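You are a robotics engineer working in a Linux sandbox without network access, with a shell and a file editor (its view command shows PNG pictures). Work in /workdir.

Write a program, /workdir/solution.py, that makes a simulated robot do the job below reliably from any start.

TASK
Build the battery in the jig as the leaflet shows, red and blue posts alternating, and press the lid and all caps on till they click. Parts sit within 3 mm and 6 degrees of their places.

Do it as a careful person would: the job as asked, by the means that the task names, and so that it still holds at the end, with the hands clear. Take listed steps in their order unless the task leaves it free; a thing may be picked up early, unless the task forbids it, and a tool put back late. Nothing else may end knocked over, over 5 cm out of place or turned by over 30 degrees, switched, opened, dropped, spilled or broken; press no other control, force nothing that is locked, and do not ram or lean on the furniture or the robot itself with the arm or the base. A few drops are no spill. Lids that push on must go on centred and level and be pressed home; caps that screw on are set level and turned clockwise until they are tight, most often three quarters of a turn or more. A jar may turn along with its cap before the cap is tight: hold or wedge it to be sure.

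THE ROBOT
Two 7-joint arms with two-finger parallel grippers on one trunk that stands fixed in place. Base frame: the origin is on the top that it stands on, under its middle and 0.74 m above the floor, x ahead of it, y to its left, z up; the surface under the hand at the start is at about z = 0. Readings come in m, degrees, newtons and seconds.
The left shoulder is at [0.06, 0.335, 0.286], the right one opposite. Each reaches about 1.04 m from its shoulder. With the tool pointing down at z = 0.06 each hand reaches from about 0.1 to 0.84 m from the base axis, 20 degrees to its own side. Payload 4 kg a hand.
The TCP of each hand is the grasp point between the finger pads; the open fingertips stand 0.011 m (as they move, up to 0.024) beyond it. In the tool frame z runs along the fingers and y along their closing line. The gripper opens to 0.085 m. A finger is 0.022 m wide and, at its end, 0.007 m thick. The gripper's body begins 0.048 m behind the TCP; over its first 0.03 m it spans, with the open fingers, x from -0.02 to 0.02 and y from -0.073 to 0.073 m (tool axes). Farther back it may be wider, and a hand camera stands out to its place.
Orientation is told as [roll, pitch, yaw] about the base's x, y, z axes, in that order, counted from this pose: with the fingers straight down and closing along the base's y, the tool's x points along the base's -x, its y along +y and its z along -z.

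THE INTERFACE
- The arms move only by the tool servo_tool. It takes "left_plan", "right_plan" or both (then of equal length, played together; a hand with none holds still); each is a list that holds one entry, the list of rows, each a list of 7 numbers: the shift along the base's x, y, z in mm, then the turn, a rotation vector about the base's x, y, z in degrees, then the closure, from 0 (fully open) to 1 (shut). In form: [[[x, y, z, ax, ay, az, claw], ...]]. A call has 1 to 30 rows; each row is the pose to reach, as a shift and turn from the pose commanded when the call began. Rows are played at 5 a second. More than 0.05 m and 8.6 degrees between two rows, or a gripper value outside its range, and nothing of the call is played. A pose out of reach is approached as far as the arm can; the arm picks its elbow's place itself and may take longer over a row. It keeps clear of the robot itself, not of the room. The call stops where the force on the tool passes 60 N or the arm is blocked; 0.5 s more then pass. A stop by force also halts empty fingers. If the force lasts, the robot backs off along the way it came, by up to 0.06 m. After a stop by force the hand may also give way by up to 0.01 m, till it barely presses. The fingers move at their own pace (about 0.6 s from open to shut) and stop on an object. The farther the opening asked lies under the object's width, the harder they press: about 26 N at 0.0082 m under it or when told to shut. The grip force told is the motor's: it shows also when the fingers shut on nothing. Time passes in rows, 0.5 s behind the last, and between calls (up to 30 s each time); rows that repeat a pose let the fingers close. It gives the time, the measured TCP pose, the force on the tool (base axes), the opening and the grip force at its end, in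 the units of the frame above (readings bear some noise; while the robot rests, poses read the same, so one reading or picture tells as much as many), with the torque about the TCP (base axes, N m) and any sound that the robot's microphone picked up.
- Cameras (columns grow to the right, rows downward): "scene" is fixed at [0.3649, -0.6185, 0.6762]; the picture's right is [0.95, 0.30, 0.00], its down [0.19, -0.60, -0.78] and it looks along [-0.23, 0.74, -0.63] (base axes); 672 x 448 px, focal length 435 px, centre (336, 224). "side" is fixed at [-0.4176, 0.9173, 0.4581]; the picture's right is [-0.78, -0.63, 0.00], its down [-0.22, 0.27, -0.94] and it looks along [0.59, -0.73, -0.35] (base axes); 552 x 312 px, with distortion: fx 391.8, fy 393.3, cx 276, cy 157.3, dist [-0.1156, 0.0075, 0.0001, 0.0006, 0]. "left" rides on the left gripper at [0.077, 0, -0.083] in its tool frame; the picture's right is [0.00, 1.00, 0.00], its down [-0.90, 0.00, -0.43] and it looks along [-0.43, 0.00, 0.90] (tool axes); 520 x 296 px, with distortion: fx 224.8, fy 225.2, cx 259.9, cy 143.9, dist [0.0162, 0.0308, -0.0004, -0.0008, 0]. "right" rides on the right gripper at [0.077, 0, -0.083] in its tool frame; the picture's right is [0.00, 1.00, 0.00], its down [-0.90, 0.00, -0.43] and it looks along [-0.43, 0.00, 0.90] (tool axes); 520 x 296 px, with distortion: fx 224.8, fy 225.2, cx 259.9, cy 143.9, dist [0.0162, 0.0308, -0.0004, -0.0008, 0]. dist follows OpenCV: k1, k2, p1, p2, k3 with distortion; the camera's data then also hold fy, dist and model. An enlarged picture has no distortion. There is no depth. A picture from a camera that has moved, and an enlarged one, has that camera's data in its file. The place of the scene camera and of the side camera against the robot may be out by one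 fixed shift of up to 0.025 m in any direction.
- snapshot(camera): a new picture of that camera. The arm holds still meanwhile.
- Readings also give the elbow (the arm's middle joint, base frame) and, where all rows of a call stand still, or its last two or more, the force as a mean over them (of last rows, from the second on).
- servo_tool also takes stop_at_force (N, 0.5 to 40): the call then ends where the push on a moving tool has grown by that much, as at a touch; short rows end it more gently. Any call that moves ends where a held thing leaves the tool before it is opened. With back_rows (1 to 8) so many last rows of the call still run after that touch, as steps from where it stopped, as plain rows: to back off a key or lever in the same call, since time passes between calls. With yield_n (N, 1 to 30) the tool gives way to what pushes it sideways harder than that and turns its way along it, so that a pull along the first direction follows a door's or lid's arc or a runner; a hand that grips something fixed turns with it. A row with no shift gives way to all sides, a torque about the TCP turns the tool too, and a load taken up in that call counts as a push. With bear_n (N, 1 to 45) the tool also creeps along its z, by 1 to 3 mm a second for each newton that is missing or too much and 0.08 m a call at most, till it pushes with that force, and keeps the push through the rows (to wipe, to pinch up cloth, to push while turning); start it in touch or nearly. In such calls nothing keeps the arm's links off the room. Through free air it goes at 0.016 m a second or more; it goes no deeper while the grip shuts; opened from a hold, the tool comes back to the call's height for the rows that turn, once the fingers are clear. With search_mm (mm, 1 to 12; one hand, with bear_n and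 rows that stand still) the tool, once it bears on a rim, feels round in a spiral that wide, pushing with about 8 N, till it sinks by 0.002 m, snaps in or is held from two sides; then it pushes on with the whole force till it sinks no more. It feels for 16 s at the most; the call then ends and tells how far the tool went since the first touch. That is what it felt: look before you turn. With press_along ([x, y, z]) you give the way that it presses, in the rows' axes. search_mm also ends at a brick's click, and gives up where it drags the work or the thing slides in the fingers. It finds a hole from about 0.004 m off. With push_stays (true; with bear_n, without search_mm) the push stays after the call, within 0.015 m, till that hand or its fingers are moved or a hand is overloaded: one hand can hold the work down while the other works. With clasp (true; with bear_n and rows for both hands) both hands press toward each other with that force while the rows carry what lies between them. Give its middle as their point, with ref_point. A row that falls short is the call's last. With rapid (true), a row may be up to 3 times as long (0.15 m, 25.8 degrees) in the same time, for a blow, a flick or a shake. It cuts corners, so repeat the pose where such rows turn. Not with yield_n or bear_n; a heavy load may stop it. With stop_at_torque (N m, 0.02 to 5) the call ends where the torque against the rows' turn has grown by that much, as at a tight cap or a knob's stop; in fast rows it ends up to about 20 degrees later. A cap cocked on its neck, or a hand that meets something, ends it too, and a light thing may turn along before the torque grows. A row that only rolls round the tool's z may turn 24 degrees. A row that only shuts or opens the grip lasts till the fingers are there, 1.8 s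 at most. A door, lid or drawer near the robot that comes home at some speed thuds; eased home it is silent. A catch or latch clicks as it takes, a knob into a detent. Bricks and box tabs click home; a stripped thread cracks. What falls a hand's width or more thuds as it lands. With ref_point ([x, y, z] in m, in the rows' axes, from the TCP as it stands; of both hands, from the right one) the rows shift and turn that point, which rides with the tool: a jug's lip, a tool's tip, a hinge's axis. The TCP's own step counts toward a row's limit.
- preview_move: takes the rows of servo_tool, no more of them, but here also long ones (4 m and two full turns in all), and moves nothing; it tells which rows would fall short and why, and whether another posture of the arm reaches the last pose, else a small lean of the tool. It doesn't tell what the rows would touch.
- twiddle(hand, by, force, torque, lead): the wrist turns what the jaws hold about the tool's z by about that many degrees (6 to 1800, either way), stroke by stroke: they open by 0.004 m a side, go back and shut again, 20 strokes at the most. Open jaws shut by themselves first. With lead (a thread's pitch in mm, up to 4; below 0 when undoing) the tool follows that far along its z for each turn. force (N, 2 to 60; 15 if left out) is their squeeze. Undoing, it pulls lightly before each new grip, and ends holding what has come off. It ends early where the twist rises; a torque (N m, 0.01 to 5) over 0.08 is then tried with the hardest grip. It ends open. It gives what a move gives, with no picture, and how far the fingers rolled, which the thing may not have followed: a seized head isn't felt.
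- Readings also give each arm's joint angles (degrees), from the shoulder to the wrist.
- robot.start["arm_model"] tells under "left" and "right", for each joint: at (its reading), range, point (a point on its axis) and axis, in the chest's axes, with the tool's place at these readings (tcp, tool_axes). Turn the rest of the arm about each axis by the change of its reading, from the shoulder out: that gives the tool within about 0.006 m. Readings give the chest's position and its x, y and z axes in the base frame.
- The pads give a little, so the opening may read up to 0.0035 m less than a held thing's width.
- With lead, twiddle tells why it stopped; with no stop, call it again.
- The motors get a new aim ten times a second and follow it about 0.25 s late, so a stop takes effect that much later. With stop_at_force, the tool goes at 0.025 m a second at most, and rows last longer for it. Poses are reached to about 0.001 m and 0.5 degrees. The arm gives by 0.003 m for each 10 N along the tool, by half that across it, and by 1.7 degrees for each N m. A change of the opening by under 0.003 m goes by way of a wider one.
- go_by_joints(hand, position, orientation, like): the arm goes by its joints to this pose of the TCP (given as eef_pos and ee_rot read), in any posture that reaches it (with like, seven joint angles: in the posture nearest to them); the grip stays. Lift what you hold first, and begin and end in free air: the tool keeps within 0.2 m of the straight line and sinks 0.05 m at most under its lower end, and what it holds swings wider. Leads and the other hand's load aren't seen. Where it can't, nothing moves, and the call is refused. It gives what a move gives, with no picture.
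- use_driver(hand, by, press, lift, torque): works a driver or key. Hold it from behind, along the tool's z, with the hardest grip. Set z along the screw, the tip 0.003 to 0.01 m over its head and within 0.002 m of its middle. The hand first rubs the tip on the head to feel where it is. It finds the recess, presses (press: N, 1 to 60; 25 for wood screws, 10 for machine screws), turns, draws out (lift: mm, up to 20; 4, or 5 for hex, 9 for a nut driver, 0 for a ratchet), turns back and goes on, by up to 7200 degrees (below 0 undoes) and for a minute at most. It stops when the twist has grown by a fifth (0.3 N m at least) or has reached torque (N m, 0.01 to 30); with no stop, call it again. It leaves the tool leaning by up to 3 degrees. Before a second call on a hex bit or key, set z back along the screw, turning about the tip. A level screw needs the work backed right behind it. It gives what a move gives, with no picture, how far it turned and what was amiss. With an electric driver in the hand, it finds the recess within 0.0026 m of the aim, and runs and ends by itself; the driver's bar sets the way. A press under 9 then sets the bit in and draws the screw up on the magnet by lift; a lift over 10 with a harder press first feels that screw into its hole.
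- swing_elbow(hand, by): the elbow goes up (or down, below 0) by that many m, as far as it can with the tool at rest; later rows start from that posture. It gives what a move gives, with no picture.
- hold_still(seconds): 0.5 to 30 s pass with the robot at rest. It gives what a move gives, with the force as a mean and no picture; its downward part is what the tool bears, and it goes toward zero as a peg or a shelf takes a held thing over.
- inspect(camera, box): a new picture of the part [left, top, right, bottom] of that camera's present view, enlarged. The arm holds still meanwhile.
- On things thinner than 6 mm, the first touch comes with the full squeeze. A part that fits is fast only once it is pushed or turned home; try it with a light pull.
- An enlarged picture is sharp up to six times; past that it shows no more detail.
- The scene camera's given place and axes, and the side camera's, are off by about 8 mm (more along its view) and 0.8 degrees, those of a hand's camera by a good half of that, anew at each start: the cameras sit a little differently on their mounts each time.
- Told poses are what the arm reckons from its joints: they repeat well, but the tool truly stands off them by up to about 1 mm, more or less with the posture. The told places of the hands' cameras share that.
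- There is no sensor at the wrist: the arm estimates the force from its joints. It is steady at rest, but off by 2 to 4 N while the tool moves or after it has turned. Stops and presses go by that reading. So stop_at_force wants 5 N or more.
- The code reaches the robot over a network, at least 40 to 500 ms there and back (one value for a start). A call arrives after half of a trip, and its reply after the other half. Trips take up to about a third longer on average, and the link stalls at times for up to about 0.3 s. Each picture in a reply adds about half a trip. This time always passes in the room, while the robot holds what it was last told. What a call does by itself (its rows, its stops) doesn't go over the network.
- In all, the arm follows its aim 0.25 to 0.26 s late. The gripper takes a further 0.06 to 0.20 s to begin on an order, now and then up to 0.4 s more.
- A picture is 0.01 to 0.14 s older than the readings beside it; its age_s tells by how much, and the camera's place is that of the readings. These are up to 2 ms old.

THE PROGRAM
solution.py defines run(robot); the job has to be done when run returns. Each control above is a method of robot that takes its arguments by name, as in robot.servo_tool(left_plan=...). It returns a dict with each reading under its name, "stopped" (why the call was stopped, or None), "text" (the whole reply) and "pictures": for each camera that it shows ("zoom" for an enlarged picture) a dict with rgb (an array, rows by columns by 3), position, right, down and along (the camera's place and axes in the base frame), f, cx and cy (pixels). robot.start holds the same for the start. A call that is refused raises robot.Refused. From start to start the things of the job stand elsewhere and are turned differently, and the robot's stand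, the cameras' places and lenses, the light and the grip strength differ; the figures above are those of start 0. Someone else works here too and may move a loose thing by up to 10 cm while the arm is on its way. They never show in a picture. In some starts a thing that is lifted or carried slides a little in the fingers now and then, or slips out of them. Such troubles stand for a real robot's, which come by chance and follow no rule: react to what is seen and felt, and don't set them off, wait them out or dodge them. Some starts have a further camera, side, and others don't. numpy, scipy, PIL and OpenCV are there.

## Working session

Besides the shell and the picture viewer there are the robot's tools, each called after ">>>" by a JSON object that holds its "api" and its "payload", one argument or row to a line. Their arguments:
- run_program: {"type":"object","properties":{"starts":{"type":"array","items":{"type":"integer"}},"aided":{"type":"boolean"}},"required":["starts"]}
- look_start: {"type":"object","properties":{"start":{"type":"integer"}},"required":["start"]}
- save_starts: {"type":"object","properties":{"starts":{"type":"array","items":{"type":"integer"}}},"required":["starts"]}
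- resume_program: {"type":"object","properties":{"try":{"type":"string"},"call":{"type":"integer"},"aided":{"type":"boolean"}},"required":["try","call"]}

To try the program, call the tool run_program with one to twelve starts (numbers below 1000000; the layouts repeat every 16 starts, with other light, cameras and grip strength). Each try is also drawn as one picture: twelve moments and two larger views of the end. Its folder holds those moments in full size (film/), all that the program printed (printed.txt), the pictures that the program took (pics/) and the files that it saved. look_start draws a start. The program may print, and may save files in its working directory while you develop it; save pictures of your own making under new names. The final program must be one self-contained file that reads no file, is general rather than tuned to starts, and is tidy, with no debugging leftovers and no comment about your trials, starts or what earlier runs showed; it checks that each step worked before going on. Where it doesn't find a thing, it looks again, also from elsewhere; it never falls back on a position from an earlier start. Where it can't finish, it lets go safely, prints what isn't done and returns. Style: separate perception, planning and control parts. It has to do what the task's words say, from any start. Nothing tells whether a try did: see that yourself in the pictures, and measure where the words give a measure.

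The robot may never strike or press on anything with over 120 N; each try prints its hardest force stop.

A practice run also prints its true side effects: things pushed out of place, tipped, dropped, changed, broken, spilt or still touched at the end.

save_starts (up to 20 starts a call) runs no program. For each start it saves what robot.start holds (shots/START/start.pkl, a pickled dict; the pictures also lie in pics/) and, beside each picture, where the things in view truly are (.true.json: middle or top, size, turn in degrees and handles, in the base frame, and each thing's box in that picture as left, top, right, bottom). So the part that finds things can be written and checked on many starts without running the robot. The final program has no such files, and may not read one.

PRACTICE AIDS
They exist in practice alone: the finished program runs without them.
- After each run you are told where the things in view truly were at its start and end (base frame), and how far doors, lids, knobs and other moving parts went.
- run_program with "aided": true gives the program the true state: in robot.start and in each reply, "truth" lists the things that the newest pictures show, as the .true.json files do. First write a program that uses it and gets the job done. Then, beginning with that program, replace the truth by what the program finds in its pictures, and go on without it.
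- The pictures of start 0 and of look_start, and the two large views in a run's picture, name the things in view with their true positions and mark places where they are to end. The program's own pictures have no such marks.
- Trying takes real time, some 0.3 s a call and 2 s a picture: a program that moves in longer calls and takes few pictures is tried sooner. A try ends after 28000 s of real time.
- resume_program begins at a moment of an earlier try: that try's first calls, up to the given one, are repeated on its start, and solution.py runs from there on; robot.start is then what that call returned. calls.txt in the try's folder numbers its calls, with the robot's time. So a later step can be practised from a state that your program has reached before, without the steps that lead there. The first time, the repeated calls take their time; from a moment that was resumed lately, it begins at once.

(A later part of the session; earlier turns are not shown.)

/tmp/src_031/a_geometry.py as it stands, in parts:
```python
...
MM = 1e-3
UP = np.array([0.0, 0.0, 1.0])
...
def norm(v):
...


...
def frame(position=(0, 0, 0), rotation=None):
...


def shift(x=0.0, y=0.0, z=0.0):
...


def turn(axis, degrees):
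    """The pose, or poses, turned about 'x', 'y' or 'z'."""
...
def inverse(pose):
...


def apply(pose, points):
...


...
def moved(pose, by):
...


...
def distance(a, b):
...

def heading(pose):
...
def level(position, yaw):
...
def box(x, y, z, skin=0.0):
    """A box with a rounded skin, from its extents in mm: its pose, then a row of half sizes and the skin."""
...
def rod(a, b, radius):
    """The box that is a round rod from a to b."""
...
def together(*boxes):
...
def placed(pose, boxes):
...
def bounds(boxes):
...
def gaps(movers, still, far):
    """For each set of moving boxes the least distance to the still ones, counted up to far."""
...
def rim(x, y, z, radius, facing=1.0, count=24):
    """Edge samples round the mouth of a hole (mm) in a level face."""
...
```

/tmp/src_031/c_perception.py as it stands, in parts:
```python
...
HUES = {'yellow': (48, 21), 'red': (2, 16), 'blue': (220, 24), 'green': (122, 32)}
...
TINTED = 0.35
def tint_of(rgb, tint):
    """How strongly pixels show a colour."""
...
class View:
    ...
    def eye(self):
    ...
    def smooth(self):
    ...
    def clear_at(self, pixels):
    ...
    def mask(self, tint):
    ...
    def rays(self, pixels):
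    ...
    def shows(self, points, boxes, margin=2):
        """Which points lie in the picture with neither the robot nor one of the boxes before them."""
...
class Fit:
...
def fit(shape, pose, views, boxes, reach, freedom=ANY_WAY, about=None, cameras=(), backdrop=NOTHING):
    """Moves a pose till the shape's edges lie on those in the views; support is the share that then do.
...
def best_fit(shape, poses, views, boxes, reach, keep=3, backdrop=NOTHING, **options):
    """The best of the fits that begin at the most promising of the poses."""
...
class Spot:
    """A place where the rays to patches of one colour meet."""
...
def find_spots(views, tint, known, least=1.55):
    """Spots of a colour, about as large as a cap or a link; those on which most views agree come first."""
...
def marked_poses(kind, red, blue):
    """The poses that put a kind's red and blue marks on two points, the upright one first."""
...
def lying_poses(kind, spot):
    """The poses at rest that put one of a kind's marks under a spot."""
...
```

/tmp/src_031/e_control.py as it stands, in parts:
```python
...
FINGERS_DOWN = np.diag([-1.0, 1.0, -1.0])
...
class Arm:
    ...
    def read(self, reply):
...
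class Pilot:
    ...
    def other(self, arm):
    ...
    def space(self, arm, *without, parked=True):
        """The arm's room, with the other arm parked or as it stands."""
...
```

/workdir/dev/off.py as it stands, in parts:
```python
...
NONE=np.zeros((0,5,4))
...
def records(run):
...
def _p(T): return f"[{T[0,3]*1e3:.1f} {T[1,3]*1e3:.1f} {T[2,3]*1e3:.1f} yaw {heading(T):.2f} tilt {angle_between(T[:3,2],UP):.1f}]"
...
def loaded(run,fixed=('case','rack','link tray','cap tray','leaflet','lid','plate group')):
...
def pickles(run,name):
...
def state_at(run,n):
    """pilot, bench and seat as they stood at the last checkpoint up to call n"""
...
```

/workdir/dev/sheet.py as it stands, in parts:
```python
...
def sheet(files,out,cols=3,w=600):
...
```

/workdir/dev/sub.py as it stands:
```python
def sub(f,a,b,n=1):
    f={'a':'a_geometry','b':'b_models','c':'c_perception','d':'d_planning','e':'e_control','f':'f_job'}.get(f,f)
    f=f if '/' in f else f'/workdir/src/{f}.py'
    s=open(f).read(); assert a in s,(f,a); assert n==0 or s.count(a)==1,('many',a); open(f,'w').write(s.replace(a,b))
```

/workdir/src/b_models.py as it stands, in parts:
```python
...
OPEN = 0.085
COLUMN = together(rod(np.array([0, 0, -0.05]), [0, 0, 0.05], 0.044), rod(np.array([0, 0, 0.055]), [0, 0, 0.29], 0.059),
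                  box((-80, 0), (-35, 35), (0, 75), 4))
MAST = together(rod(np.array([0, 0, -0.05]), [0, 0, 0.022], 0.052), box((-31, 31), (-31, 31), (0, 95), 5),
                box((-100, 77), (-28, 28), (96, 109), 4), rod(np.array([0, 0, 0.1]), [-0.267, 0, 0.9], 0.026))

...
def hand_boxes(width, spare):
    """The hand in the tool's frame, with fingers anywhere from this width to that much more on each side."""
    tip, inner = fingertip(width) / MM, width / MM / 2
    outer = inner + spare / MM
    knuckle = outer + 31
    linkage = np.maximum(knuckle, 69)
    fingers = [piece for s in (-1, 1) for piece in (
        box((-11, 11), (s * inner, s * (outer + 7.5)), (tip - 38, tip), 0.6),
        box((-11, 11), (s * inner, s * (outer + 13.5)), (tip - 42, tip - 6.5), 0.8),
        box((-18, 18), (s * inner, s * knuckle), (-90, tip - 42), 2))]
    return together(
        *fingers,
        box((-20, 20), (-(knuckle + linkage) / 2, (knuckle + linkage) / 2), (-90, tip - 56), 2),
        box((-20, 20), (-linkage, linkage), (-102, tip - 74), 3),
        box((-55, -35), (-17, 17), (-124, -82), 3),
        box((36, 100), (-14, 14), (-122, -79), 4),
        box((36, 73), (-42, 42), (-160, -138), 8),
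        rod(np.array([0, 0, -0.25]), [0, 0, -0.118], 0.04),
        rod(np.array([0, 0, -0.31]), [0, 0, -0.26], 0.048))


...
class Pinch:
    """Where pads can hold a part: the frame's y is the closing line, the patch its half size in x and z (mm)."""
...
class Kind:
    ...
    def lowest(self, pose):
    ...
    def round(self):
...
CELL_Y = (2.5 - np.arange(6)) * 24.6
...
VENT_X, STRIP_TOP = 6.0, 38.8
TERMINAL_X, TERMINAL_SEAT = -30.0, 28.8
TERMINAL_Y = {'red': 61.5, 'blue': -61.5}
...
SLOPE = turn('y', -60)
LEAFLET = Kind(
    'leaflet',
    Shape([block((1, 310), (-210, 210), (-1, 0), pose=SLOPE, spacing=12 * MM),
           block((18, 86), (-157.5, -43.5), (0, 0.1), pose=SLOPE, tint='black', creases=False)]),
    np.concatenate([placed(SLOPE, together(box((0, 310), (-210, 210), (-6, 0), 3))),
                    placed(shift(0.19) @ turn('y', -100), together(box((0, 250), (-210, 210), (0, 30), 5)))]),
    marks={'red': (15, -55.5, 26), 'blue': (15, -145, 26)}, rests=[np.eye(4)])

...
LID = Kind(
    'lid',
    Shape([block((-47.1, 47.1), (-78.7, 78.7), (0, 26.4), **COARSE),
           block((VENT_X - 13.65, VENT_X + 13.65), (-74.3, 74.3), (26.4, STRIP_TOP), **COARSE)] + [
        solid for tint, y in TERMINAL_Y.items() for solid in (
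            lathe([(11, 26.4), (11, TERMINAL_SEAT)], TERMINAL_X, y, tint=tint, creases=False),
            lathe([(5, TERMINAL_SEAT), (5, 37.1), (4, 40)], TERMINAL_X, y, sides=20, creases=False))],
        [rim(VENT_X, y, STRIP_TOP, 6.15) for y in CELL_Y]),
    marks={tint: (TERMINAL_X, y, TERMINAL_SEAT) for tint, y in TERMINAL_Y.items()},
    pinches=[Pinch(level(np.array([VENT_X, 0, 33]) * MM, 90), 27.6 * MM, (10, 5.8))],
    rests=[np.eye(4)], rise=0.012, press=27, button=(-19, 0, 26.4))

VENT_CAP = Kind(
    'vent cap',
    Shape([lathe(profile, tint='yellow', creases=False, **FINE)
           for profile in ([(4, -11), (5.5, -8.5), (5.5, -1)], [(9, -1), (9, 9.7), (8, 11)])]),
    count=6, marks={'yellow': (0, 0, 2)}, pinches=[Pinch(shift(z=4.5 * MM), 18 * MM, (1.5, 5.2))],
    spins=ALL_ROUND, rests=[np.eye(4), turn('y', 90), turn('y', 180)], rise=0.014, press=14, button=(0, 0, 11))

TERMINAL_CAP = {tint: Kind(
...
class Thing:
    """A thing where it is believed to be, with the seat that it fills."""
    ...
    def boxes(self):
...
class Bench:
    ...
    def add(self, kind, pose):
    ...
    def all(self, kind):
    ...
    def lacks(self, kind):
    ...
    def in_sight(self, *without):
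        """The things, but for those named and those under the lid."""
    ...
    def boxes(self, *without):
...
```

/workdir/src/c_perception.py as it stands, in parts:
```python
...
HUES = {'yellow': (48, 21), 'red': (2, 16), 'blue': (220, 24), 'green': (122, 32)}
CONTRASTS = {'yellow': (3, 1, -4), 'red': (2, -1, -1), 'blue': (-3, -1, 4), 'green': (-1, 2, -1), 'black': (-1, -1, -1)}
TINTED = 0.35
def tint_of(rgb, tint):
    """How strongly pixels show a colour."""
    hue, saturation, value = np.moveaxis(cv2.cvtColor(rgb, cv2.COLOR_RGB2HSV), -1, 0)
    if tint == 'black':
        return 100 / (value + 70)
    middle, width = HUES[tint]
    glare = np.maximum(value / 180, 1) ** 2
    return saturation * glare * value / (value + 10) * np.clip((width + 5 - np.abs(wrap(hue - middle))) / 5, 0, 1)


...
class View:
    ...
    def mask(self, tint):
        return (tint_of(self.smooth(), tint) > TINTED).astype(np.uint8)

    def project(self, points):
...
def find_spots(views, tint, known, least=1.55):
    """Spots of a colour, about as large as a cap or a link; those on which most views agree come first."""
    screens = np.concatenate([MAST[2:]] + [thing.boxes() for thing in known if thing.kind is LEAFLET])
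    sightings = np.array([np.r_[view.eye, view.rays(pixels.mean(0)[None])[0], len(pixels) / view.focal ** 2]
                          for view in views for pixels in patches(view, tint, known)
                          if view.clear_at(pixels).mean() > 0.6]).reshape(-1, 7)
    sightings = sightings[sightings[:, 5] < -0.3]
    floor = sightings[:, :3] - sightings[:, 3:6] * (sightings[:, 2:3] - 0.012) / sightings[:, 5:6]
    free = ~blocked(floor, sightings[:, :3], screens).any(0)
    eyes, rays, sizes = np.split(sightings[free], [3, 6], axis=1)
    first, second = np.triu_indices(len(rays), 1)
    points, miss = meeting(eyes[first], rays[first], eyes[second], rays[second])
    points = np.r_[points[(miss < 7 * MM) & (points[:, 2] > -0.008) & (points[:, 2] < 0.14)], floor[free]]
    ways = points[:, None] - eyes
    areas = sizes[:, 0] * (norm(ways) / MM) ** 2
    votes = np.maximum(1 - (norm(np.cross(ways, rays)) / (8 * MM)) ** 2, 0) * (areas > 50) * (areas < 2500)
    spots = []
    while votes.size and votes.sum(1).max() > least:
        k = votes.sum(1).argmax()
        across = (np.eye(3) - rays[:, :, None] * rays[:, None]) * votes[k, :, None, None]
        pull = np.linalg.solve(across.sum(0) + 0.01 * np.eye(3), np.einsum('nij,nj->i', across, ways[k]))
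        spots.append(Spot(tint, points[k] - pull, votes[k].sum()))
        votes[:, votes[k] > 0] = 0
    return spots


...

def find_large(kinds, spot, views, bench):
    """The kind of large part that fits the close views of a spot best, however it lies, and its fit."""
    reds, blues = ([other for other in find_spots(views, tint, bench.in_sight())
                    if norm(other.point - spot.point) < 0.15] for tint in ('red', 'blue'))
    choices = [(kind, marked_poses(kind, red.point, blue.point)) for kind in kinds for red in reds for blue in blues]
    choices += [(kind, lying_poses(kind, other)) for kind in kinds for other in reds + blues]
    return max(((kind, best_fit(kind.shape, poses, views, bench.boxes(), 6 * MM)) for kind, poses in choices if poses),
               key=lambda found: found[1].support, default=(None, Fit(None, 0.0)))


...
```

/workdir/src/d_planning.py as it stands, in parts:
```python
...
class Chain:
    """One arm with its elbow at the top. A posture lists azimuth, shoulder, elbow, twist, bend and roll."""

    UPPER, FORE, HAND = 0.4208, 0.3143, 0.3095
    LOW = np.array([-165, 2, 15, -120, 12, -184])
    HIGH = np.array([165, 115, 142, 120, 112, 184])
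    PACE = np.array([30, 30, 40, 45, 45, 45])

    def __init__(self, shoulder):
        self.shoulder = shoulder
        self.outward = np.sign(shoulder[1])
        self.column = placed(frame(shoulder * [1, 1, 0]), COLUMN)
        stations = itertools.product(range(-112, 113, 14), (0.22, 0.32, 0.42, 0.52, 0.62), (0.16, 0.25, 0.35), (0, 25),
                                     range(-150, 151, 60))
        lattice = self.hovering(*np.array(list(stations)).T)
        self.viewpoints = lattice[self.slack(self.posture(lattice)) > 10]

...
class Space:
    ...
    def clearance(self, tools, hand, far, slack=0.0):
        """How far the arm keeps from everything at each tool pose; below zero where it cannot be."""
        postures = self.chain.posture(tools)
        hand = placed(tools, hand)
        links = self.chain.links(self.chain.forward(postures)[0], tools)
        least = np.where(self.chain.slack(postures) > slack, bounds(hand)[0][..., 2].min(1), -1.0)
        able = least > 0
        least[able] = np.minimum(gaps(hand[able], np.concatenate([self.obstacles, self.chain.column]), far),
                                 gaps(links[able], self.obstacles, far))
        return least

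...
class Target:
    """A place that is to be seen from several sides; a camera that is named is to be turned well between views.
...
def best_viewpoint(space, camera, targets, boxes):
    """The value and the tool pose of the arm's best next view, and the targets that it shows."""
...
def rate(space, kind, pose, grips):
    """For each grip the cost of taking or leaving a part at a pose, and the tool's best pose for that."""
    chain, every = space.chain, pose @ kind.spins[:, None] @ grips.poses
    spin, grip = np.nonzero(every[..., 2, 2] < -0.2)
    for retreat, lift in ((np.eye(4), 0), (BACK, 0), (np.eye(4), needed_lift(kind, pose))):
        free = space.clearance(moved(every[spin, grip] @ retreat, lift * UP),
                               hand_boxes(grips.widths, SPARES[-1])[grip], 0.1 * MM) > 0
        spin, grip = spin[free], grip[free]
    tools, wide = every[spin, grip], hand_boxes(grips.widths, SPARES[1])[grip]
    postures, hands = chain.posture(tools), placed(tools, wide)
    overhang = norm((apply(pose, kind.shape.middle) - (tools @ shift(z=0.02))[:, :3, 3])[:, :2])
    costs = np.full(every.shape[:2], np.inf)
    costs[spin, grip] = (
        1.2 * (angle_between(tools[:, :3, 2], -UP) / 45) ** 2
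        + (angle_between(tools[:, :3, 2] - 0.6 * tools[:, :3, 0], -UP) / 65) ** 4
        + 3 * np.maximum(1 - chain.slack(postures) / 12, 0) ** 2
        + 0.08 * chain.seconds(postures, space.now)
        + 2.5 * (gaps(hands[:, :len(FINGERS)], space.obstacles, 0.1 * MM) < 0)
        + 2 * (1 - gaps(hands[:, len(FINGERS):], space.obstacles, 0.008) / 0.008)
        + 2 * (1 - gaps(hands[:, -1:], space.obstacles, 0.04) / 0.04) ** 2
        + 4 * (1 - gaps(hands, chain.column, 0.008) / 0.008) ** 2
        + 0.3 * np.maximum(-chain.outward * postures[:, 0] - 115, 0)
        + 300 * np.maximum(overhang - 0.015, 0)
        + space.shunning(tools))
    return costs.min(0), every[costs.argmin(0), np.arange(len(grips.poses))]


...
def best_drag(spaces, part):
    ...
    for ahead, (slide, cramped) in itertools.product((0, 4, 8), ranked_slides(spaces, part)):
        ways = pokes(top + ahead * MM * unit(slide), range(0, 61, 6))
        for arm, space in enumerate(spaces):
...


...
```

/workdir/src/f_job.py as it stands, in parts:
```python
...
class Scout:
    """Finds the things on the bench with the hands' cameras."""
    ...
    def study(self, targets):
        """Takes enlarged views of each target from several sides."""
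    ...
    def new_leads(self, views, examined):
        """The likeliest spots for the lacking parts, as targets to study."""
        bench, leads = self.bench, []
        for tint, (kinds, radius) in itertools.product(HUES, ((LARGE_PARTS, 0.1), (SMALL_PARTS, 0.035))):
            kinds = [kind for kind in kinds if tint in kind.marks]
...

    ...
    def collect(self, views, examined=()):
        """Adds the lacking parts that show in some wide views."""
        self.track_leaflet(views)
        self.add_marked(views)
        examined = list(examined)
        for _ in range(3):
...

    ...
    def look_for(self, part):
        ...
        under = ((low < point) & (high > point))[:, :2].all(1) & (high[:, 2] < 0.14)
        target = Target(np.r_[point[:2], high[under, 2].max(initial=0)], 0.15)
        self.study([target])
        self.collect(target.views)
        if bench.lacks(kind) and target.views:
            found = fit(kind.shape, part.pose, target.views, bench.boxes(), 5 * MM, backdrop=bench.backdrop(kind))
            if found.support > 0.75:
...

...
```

View /workdir/dev/a.png

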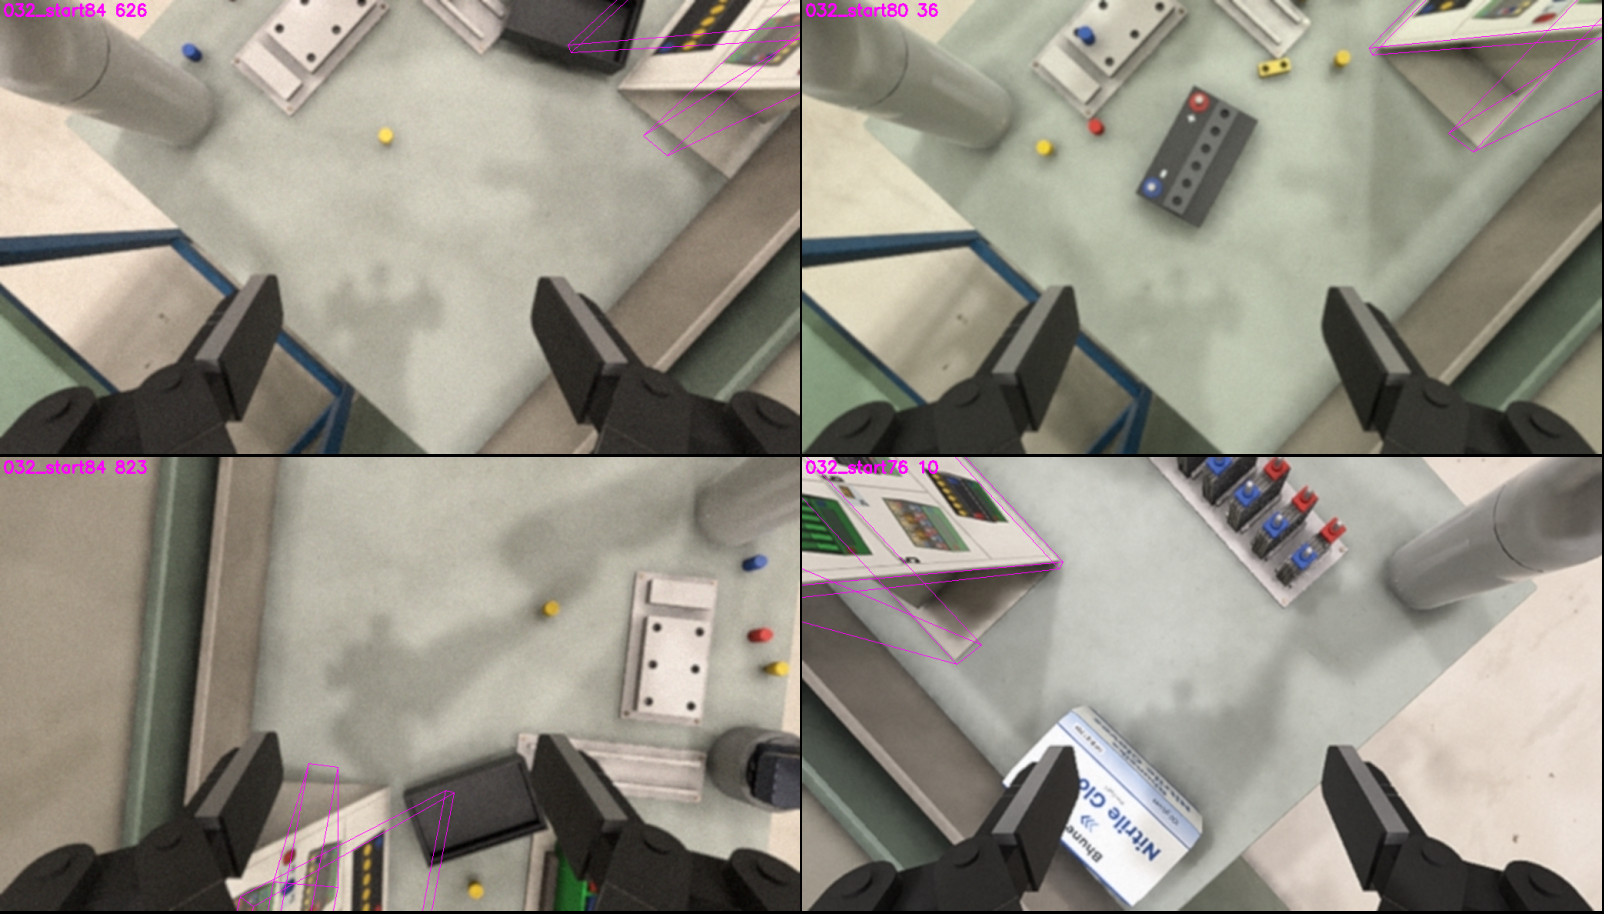

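```bash
cd /workdir/dev; cat > t37.py <<'E'
from off import *
from off import _p
for r in sorted(glob.glob('/workdir/runs/032_*')):
    run=os.path.basename(r); last=None; out=[]
    for s in pickles(run,'states'):
        L=[t[1] for t in s['things'] if t[0]=='leaflet'][0]
        if last is None: first=L
        if last is not None and distance(L,last)>MM: out.append((s['n'],((apply(L,[.08,0,0])-apply(first,[.08,0,0]))*1e3).round().tolist(),round(heading(L)-heading(first),1)))
        last=L
    print(run,out)
for run,n,px in (('032_start80',36,[(1516-802,97),(1473-802,150),(1375-802,52)]),('032_start76',10,[(918-802,607-457),(957-802,660-457),(1060-802,564-457),(950-802,582-457)])):
    V,pilot,b=loaded(run); L=b.all(LEAFLET)[0]; v=V[n]; d=v.rays(np.array(px)*520/800)
    print(apply(inverse(L.pose),v.eye-d*((v.eye[2]-.003)/d[:,2:]))*1e3)
E
python3 t37.py; grep -n "left the tool" ../runs/032_start84/log.txt | cut -c1-120
```

```text
032_start76 []
032_start77 []
032_start78 [(509, [-3.0, -0.0, -0.0], np.float64(-0.0))]
032_start79 []
032_start80 [(328, [-3.0, 0.0, -0.0], np.float64(0.2))]
032_start81 []
032_start82 []
032_start83 []
032_start84 [(290, [34.0, -1.0, -0.0], np.float64(9.6)), (442, [46.0, 5.0, -0.0], np.float64(8.6))]
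032_start85 []
032_start86 []
032_start87 []
[[ 183.2426 -127.2762    3.4   ]
 [ 190.7554 -218.2798    3.4   ]
 [   5.1655 -214.743     3.4   ]]
[[178.4248 127.5434   3.4   ]
 [188.5858 214.4746   3.4   ]
 [  0.5459 214.0616   3.4   ]
 [124.4405 132.1251   3.4   ]]
104:217s #124   reply [0.1714, 0.6149, 0.174] F [0.3, -0.1, -0.5] w 0.0 stopped in row 14 (left hand): the held thing le
239:640s #258   reply [0.1999, 0.1605, 0.2432] F [-1.7, 1.0, 0.1] w 0.0 heard: thud | stopped in row 11 (right hand): th
352:934s #371   reply [0.1996, 0.1394, 0.222] F [0.3, 0.0, 0.2] w 0.0 heard: thud | stopped in row 19 (right hand): the 
539:1321s #570   reply [0.2091, 0.1208, 0.1983] F [-1.2, 0.9, -1.2] w 0.0 stopped in row 12 (right hand): the held thing
```

```bash
cd /workdir; grep -E "add (vent|red|case|.*tray)|TROUBLE|take .* (red)|reply.*(reach)" runs/032_start85/log.txt | cut -c1-200;  grep -E "take .* (vent)" runs/032_start85/log.txt | tail -2 | cut -c1-200
```

```text
64s #48 add case [199.7 -100.1 0.5 yaw -0.2 tilt 0.0] 
64s #48 add cap tray [118.0 -439.6 -0.4 yaw -0.3 tilt 0.0] 
64s #48 add link tray [178.7 -275.1 -0.8 yaw -0.3 tilt 0.0] 
188s #119 add vent cap [73.7 -486.9 18.0 yaw 122.4 tilt 0.0] 
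188s #119 add vent cap [328.5 -192.0 11.0 yaw -95.1 tilt 0.0] 
188s #119 add vent cap [335.0 -147.9 11.0 yaw -148.3 tilt 0.0] 
188s #119 add vent cap [389.1 -276.5 11.0 yaw -51.1 tilt 0.0] 
188s #119 add vent cap [71.0 -18.0 11.0 yaw -103.0 tilt 0.0] 
188s #119 add vent cap [251.6 -536.5 11.0 yaw -144.5 tilt 0.0] 
188s #119 add red terminal cap [142.6 -279.3 14.5 yaw 136.5 tilt 0.0] 
871s #400 __init__ TROUBLE a vent cap has been slid out of a corner 
891s #412 add vent cap [84.0 -8.3 9.0 yaw 35.4 tilt 90.0] 
914s #416 __init__ TROUBLE a vent cap has been slid out of a corner 
935s #429 add vent cap [82.0 -2.7 9.0 yaw 27.3 tilt 90.0] 
958s #433 __init__ TROUBLE a vent cap has been slid out of a corner 
976s #445 add vent cap [78.9 4.7 9.0 yaw 23.6 tilt 90.0] 
1010s #454   reply [0.2818, 0.0871, 0.1118] F [4.9, 5.9, 2.4] w 0.0179 right hand out of reach, approached as far as the arm can: row 19 (row 19: joint 7 at its end (1 is at the shoulder); short by 0.
1010s #454 __init__ TROUBLE the right arm was held up: out of reach 
1023s #463   reply [0.3195, 0.0268, 0.0599] F [0.2, -0.8, -1.9] w 0.0264 right hand out of reach, approached as far as the arm can: row 1 (row 1: joint 7 at its end (1 is at the shoulder); short by 0.
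1023s #463 __init__ TROUBLE the right arm was held up: out of reach 
1076s #483 __init__ TROUBLE a red terminal cap has been slid out of a corner 
1098s #496 add red terminal cap [150.4 -279.0 14.4 yaw -123.1 tilt 0.0] 
1098s #496 take left red terminal cap [150.4 -279.0 14.4 yaw -123.1 tilt 0.0] w 19 lean 25 in tool [-7.4 -0.  21.8]
976s #445 take right vent cap [78.9 4.7 9.0 yaw 23.6 tilt 90.0] w 18 lean 29 in tool [-0.1  0.  25.1]
1020s #462 take left vent cap [300.2 94.1 11.0 yaw 120.0 tilt 0.0] w 18 lean 0 in tool [ 0.   0.  25.2]
```

```bash
cd /workdir/dev; cat > t38.py <<'E'
from off import *
rows=[]
for r in sorted(glob.glob('/workdir/runs/02[5-9]_*')+glob.glob('/workdir/runs/032_*')):
    run=os.path.basename(r)
    if not os.path.exists(r+'/rec.pkl'): continue
    R=records(run); st=R[0][2]
    for side in ('left','right'):
        ax=np.add(st['chest position'],st['arm_model'][side]['point'][0])*[1,1,0]; col=rod(ax+.055*UP,ax+.29*UP,0.)[None]
        for n,(name,kw,rep) in enumerate(R):
            for s in ('left','right'):
                if s+'_plan' in kw and s+'_eef_pos' in rep:
                    T=frame(rep[s+'_eef_pos'],Rotation.from_euler('xyz',rep[s+'_ee_rot'],degrees=True).as_matrix()@FINGERS_DOWN)
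                    if norm((T[:3,3]-ax)[:2])>.2: continue
                    g=gaps(placed(T,hand_boxes(min(rep[s+'_grip_width'],OPEN),0.))[:,None],col,.1); bad="would meet" in rep['text']
                    if g.min()<.062 or bad: rows.append((int(g.argmin()),round(g.min()*1e3,1),bad,s==side,run,n))
for r in sorted(rows): print(*r)
E
python3 t38.py > /tmp/col.txt; wc -l /tmp/col.txt; grep "True .* 0" /tmp/col.txt | awk '$3=="True"' | grep -v start70; awk '$3=="False"{c[$1]++; if(c[$1]<=7) print}' /tmp/col.txt
```

```text
266 /tmp/col.txt
8 60.2 True False 028_start57 290
11 81.7 True False 029_start64 526
11 81.7 True False 029_start64 527
11 81.7 True False 029_start64 528
11 81.7 True False 029_start64 529
11 81.8 True False 029_start64 525
11 82.0 True False 029_start64 531
11 82.0 True False 029_start64 540
11 82.0 True False 029_start64 541
11 82.0 True False 029_start64 542
11 82.0 True False 029_start64 549
11 82.0 True False 029_start64 550
11 82.0 True False 029_start64 551
11 82.0 True False 029_start64 552
11 82.0 True False 029_start64 553
11 82.0 True False 029_start64 554
11 82.0 True False 029_start64 555
11 82.0 True False 029_start64 556
11 82.1 True False 029_start64 530
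11 82.1 True False 029_start64 532
11 82.1 True False 029_start64 533
11 82.1 True False 029_start64 534
11 82.1 True False 029_start64 535
11 82.1 True False 029_start64 536
11 82.1 True False 029_start64 537
11 82.1 True False 029_start64 538
11 82.1 True False 029_start64 539
11 82.1 True False 029_start64 543
11 82.1 True False 029_start64 544
11 82.1 True False 029_start64 545
11 82.1 True False 029_start64 546
11 82.1 True False 029_start64 547
11 82.1 True False 029_start64 548
2 49.9 False False 027_start58 386
2 50.2 False False 027_start58 387
2 50.5 False False 027_start58 388
2 51.8 False False 029_start74 683
2 51.8 False False 029_start74 685
2 52.1 False False 029_start74 684
2 52.9 False False 029_start71 369
3 61.3 False True 028_start61 400
3 61.9 False True 027_start45 403
5 51.4 False False 025_start39 469
5 59.9 False True 029_start65 189
5 61.1 False True 027_start49 202
5 61.5 False True 028_start49 200
5 61.8 False True 032_start81 203
6 59.5 False True 032_start76 279
6 59.6 False False 028_start32 522
6 59.7 False False 028_start32 524
6 60.1 False True 032_start76 281
6 60.3 False True 028_start60 370
6 60.3 False True 032_start76 280
6 61.0 False True 028_start60 369
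7 50.5 False False 029_start70 487
7 51.4 False False 027_start48 320
7 52.0 False False 028_start32 335
7 52.2 False False 027_start48 323
7 52.4 False False 027_start48 324
7 52.6 False False 027_start40 625
7 52.7 False False 029_start72 419
8 50.6 False False 029_start66 401
8 50.7 False False 029_start66 399
8 50.8 False False 029_start66 400
8 51.3 False False 027_start50 356
8 51.4 False False 027_start50 318
8 51.4 False False 027_start50 320
8 51.5 False False 027_start50 319
9 51.8 False False 028_start57 298
9 52.0 False False 025_start39 470
9 52.1 False False 025_start39 471
9 52.1 False False 027_start69 486
9 52.2 False False 027_start69 485
9 53.1 False False 027_start69 484
9 53.2 False False 028_start57 294
10 51.5 False False 027_start53 577
10 51.6 False False 027_start53 579
10 51.7 False False 027_start53 578
10 58.6 False False 025_start35 502
10 59.5 False False 025_start35 506
10 59.8 False False 025_start35 505
10 60.4 False False 027_start58 322
```

```bash
cd /workdir && python3 - <<'E'
exec(open('dev/sub.py').read())
# column
sub('b','''COLUMN = together(rod(np.array([0, 0, -0.05]), [0, 0, 0.05], 0.044), rod(np.array([0, 0, 0.055]), [0, 0, 0.29], 0.059),
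                  box((-80, 0), (-35, 35), (0, 75), 4))''','''COLUMN = together(rod(-0.05 * UP, 0.05 * UP, 0.044), rod(0.05 * UP, 0.22 * UP, 0.05), rod(0.27 * UP, 0.29 * UP, 0.06),
                  box((-80, 0), (-35, 35), (0, 75), 4))
COLUMN_GUARD = together(*COLUMN, rod(0.055 * UP, 0.29 * UP, 0.059))''')
sub('b','rod(np.array([0, 0, -0.05]), [0, 0, 0.022], 0.052)','rod(-0.05 * UP, 0.022 * UP, 0.052)')
sub('b','rod(np.array([0, 0, 0.1]), [-0.267','rod(0.1 * UP, [-0.267')
sub('b','rod(np.array([0, 0, -0.25]), [0, 0, -0.118], 0.04)','rod(-0.25 * UP, -0.118 * UP, 0.04)')
sub('b','rod(np.array([0, 0, -0.31]), [0, 0, -0.26], 0.048)','rod(-0.31 * UP, -0.26 * UP, 0.048)')
sub('d','''        self.column = placed(frame(shoulder * [1, 1, 0]), COLUMN)
''','''        self.column, self.guard = (placed(frame(shoulder * [1, 1, 0]), boxes) for boxes in (COLUMN, COLUMN_GUARD))
''')
sub('d','''    """One arm with its elbow at the top. A posture lists azimuth, shoulder, elbow, twist, bend and roll."""''','''    """One arm with its elbow at the top. Its own hand does not enter the guard round its column.

    A posture lists azimuth, shoulder, elbow, twist, bend and roll.
    """''')
sub('d','np.concatenate([self.obstacles, self.chain.column])','np.concatenate([self.obstacles, self.chain.guard])')
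sub('d','gaps(hands, chain.column, 0.008)','gaps(hands, chain.guard, 0.008)')
# leaflet
sub('b','''                    placed(shift(0.19) @ turn('y', -100), together(box((0, 250), (-210, 210), (0, 30), 5)))]),
    marks={'red': (15, -55.5, 26), 'blue': (15, -145, 26)}, rests=[np.eye(4)])''','''                    placed(shift(0.19) @ turn('y', -100), together(box((0, 250), (-135, 135), (0, 30), 5))),
                    together(box((0, 190), (-210, 210), (0, 3)))]),
    marks={'red': (15, -55.5, 26), 'blue': (15, -145, 26)}, rests=[np.eye(4)],
    pinches=[Pinch(SLOPE @ shift(0.11, y, -1.5 * MM) @ turn('x', 90), 3 * MM, (8, 8)) for y in (-0.19, 0.19)])''')
sub('d','range(0, 61, 6))','range(0, 79, 6))')
# lid
sub('b','''        [rim(VENT_X, y, STRIP_TOP, 6.15) for y in CELL_Y]),
    marks={tint: (TERMINAL_X, y, TERMINAL_SEAT) for tint, y in TERMINAL_Y.items()},
    pinches=[Pinch(level(np.array([VENT_X, 0, 33]) * MM, 90), 27.6 * MM, (10, 5.8))],
    rests=[np.eye(4)], rise=0.012, press=27, button=(-19, 0, 26.4))''','''        [rim(VENT_X, y, STRIP_TOP, 6.15) for y in CELL_Y]),
    together(box((-47.1, 47.1), (-78.7, 78.7), (20, 26.4)),
             box((VENT_X - 13.65, VENT_X + 13.65), (-74.3, 74.3), (26.4, STRIP_TOP)),
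             *[box((TERMINAL_X - r, TERMINAL_X + r), (y - r, y + r), (26.4, top))
               for y in TERMINAL_Y.values() for r, top in ((11, TERMINAL_SEAT), (5, 40))],
             *[box((s * 44.1, s * 47.1), (-78.7, 78.7), (0, 20)) for s in (-1, 1)],
             *[box((-47.1, 47.1), (s * 75.7, s * 78.7), (0, 20)) for s in (-1, 1)]),
    marks={'dark': (0, 0, 13), **{tint: (TERMINAL_X, y, TERMINAL_SEAT) for tint, y in TERMINAL_Y.items()}},
    pinches=[Pinch(level(np.array([VENT_X, 0, 33]) * MM, 90), 27.6 * MM, (10, 5.8)),
             *[Pinch(turn('z', yaw) @ shift(0, y * MM, 8 * MM), 3 * MM, (10, 8))
               for yaw, y in ((0, 77.2), (90, 45.6), (180, 77.2), (270, 45.6))]],
    rests=turn('x', [0, 90, 180, 270]), rise=0.012, press=27, button=(-19, 0, 26.4))''')
sub('c','''    if tint == 'black':
        return 100 / (value + 70)
''','''    if tint in SHADES:
        return SHADES[tint] / (value + 70)
''')
sub('c','''CONTRASTS =''','''SHADES = {'black': 100, 'dark': 54}
CONTRASTS =''')
sub('c','''        return (tint_of(self.smooth(), tint) > TINTED).astype(np.uint8)
''','''        mask = tint_of(self.smooth(), tint) > TINTED
        if tint in SHADES:
            mask &= self.clear_at(np.indices(self.size).T)
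        return mask.astype(np.uint8)
''')
sub('c','''    """Spots of a colour, about as large as a cap or a link; those on which most views agree come first."""
''','''    """Spots of a colour, as large as a cap or, if dark, a lid; those on which most views agree come first."""
    scale, (smallest, largest) = (3, (5000, 30000)) if tint in SHADES else (1, (50, 2500))
''')
sub('c','''points[(miss < 7 * MM) & (points[:, 2] > -0.008) & (points[:, 2] < 0.14)], floor[free]]''','''points[(miss < 7 * MM * scale) & (points[:, 2] > -0.008) & (points[:, 2] < 0.15)], floor[free]]''')
sub('c','''    votes = np.maximum(1 - (norm(np.cross(ways, rays)) / (8 * MM)) ** 2, 0) * (areas > 50) * (areas < 2500)
''','''    votes = np.maximum(1 - (norm(np.cross(ways, rays)) / (8 * MM * scale)) ** 2, 0)
    votes *= (areas > smallest) & (areas < largest)
''')
E
cd dev; cat > t39.py <<'E'
from off import *
from off import _p
pilot,b,seat=state_at('032_start84',571); V,_,_=loaded('032_start84'); P=np.array([.358,.09,.022])
N=[n for n in V if n>571]; print(N[:40])
for name,vs in (('near',N[:3]),('sweep',[n for n in N if V[n].wide and n>592][:18])):
    print(name,[(s.point.round(3),round(s.votes,1)) for s in find_spots([V[n] for n in vs],'dark',b.in_sight(),0.9)])
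ims=[]
for n in N:
    v=V[n]
    if v.shows(P[None],NONE,30)[0] and len(ims)<12:
        im=v.rgb[...,::-1].copy(); c,_=cv2.findContours(v.mask('dark'),cv2.RETR_LIST,cv2.CHAIN_APPROX_NONE); cv2.drawContours(im,c,-1,(255,0,255),1); cv2.putText(im,str(n),(4,20),0,.7,(255,0,255),2); ims.append(im)
sheet(ims,'a.png',3,520)
E
python3 t39.py
```

```text
[573, 575, 579, 581, 583, 585, 587, 589, 591, 597, 599, 601, 603, 605, 607, 610, 613, 616, 620, 622, 624, 626, 629, 632, 634, 637, 640, 642, 644, 646, 648, 650, 652, 654, 656, 658, 663, 665, 667, 669]
near [(array([0.332, 0.095, 0.021]), np.float64(1.9)), (array([0.233, 0.188, 0.012]), np.float64(1.0)), (array([0.166, 0.25 , 0.012]), np.float64(1.0))]
sweep [(array([0.364, 0.09 , 0.009]), np.float64(5.7)), (array([0.197, 0.209, 0.07 ]), np.float64(5.1)), (array([ 0.209,  0.241, -0.013]), np.float64(2.8)), (array([0.776, 0.004, 0.026]), np.float64(1.8)), (array([0.673, 0.676, 0.012]), np.float64(1.0)), (array([0.786, 0.67 , 0.012]), np.float64(1.0)), (array([0.409, 0.119, 0.012]), np.float64(1.0)), (array([0.323, 0.072, 0.012]), np.float64(1.0)), (array([0.221, 0.159, 0.012]), np.float64(1.0)), (array([ 0.091, -0.547,  0.012]), np.float64(1.0)), (array([ 0.496, -0.483,  0.012]), np.float64(1.0)), (array([ 0.775, -0.166,  0.012]), np.float64(1.0)), (array([ 0.52 , -0.56 ,  0.012]), np.float64(1.0)), (array([ 0.775, -0.357,  0.012]), np.float64(1.0)), (array([ 0.236, -0.615,  0.012]), np.float64(1.0))]
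```

View /workdir/dev/a.png

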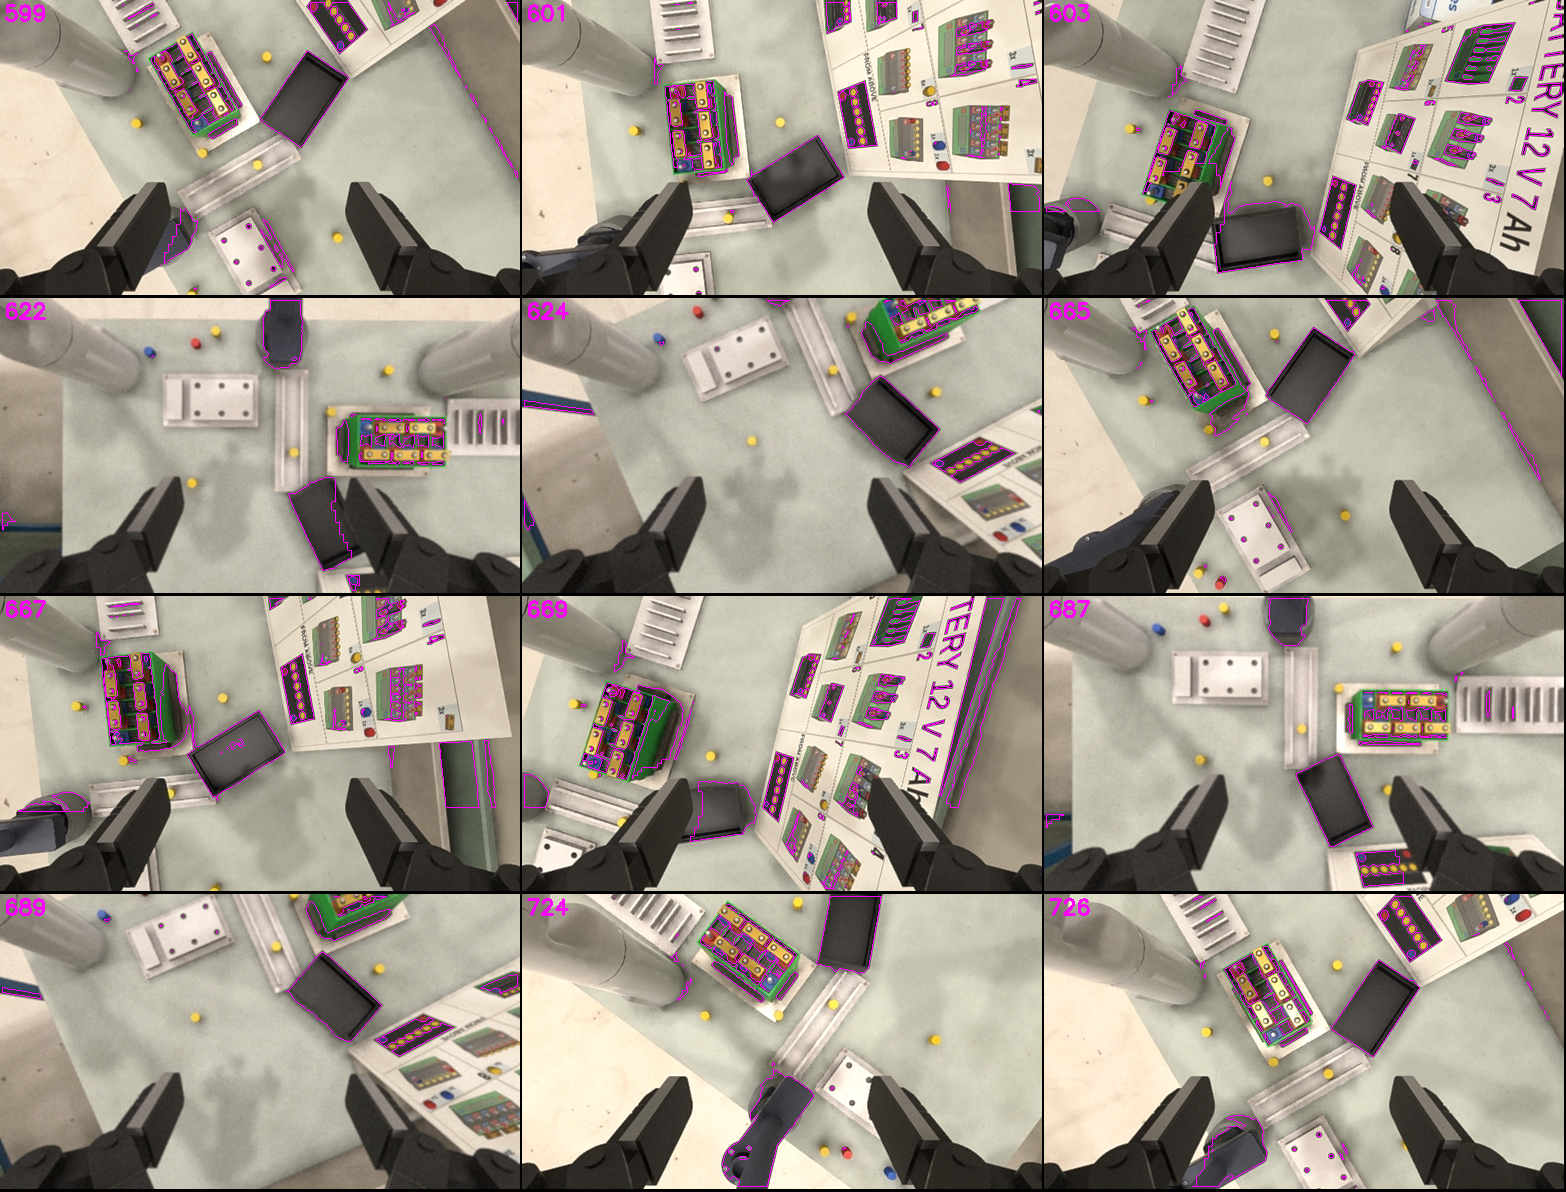

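```bash
cd /workdir && python3 - <<'E'
exec(open('dev/sub.py').read())
sub('c','''        mask = tint_of(self.smooth(), tint) > TINTED
        if tint in SHADES:
            mask &= self.clear_at(np.indices(self.size).T)
        return mask.astype(np.uint8)
''','''        """Where a colour shows; for a shade, only in broad patches beside the robot."""
        mask = (tint_of(self.smooth(), tint) > TINTED).astype(np.uint8)
        if tint in SHADES:
            brush = np.ones((int(0.04 * self.focal),) * 2, np.uint8)
            return cv2.morphologyEx(mask * self.clear_at(np.indices(self.size).T), cv2.MORPH_OPEN, brush)
        return mask
''')
sub('c','''def find_large(kinds, spot, views, bench):
    """The kind of large part that fits the close views of a spot best, however it lies, and its fit."""
    reds, blues = ([other for other in find_spots(views, tint, bench.in_sight())
                    if norm(other.point - spot.point) < 0.15] for tint in ('red', 'blue'))
    choices = [(kind, marked_poses(kind, red.point, blue.point)) for kind in kinds for red in reds for blue in blues]
    choices += [(kind, lying_poses(kind, other)) for kind in kinds for other in reds + blues]
    return max(((kind, best_fit(kind.shape, poses, views, bench.boxes(), 6 * MM)) for kind, poses in choices if poses),
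               key=lambda found: found[1].support, default=(None, Fit(None, 0.0)))
''','''def overturned_lid(spot, views, boxes):
    """About how the lid lies if a dark spot is its inside."""
    yaw, tilt, about = np.mgrid[0:180:10, -60:61:20, 0:91:90].reshape(3, -1)
    turns = turn('z', yaw) @ turn('x', 180 + tilt) @ turn('z', about)
    poses = frame(spot.point) @ turns @ frame(np.multiply(LID.marks['dark'], -MM))
    poses = [moved(pose, max(-LID.lowest(pose), 0) * UP) for pose in poses if LID.lowest(pose) > -0.04]
    return best_fit(LID.shape, poses, views, boxes, 0.02, 8).pose


def find_large(kinds, spot, views, bench):
    """The kind of large part that fits the close views of a spot best, however it lies, and its fit."""
    reds, blues, darks = ([other for other in find_spots(views, tint, bench.in_sight())
                           if norm(other.point - spot.point) < 0.15] for tint in ('red', 'blue', 'dark'))
    choices = [(kind, marked_poses(kind, red.point, blue.point)) for kind in kinds for red in reds for blue in blues]
    choices += [(kind, lying_poses(kind, other)) for kind in kinds for other in reds + blues]
    choices += [(LID, [overturned_lid(other, views, bench.boxes())]) for other in darks if spot.tint == 'dark']
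    return max(((kind, best_fit(kind.shape, poses, views, bench.boxes(), 6 * MM)) for kind, poses in choices if poses),
               key=lambda found: found[1].support, default=(None, Fit(None, 0.0)))
''')
sub('f','''itertools.product(HUES, ((LARGE''','''itertools.product([*HUES, *SHADES], ((LARGE''')
sub('f','''        target = Target(np.r_[point[:2], high[under, 2].max(initial=0)], 0.15)
        self.study([target])
        self.collect(target.views)
        if bench.lacks(kind) and target.views:
''','''        target = Target(np.r_[point[:2], high[under, 2].max(initial=0) + 0.015], 0.15)
        self.study([target])
        self.collect(target.views)
        if bench.lacks(kind) and target.views:
''')
sub('f','''        """Adds the lacking parts that show in some wide views."""
''','''        """Adds the lacking parts that show in some wide views."""
        if not views:
            return
''')
E
cd dev; cat > t39.py <<'E'
from off import *
from off import _p
pilot,b,seat=state_at('032_start84',571); V,_,_=loaded('032_start84'); P=np.array([.358,.09,.022])
N=[n for n in V if n>571]; S=Scout(pilot,b)
for name,vs in (('near',N[:3]),('sweep',[n for n in N if V[n].wide and n>592][:18])):
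    print(name,[(s.point.round(3),round(s.votes,1)) for s in find_spots([V[n] for n in vs],'dark',b.in_sight(),0.9)][:5], [(l.spot.tint,l.point) for l in S.new_leads([V[n] for n in vs],[])])
ims=[]
for vs in (N[:3],[599,601,624],[603,665,687]):
    t=time.time(); k,f=find_large([LID],Spot('dark',P,3),[V[n] for n in vs],b); print(_p(f.pose),apply(f.pose,LID.shape.middle),f.support,time.time()-t)
    ims+=[marks(V[n],b,Thing(LID,f.pose),f.pose) for n in vs]
sheet(ims,'a.png',3,520)
pilot,b,seat=state_at('032_start82',399); st=pickles('032_start82','states')[-1]; point=st['seen'][0][1][:3,3]
low, high = bounds(b.boxes()); under = ((low < point) & (high > point))[:, :2].all(1) & (high[:, 2] < 0.14); print(point,high[under,2])
for dz in (0,.015): print([best_viewpoint(pilot.space(a),a.camera,[Target(np.r_[point[:2],high[under,2].max(initial=0)+dz],.15)],b.boxes())[0] for a in pilot.arms])
E
python3 t39.py
```

```text
near [(array([0.333, 0.097, 0.02 ]), np.float64(1.9)), (array([0.233, 0.187, 0.012]), np.float64(1.0))] [('red', array([0.136 , 0.3334, 0.012 ])), ('blue', array([0.1895, 0.1429, 0.012 ])), ('dark', array([0.3334, 0.0973, 0.0205]))]
sweep [(array([0.364, 0.089, 0.009]), np.float64(5.7)), (array([0.201, 0.267, 0.002]), np.float64(3.9)), (array([0.777, 0.003, 0.026]), np.float64(1.8)), (array([0.674, 0.675, 0.012]), np.float64(1.0)), (array([0.159, 0.171, 0.012]), np.float64(1.0))] [('red', array([0.178 , 0.2441, 0.0846])), ('blue', array([ 0.1311, -0.5605,  0.0921])), ('dark', array([0.3639, 0.0894, 0.0088]))]
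[330.5 99.5 50.9 yaw -64.33 tilt 127.9] [0.3371 0.0851 0.0386] 0.5159574468085106 3.006662368774414
[359.2 91.3 35.6 yaw -64.79 tilt 177.6] [0.3588 0.0906 0.0156] 0.8503703703703703 3.8474059104919434
[359.5 90.9 33.6 yaw -64.64 tilt 177.6] [0.3587 0.0904 0.0136] 0.9485530546623794 3.3995678424835205
[0.1939 0.1525 0.1361] [0.0081]
[0.0, 0.0]
[0.0, 0.0]
```

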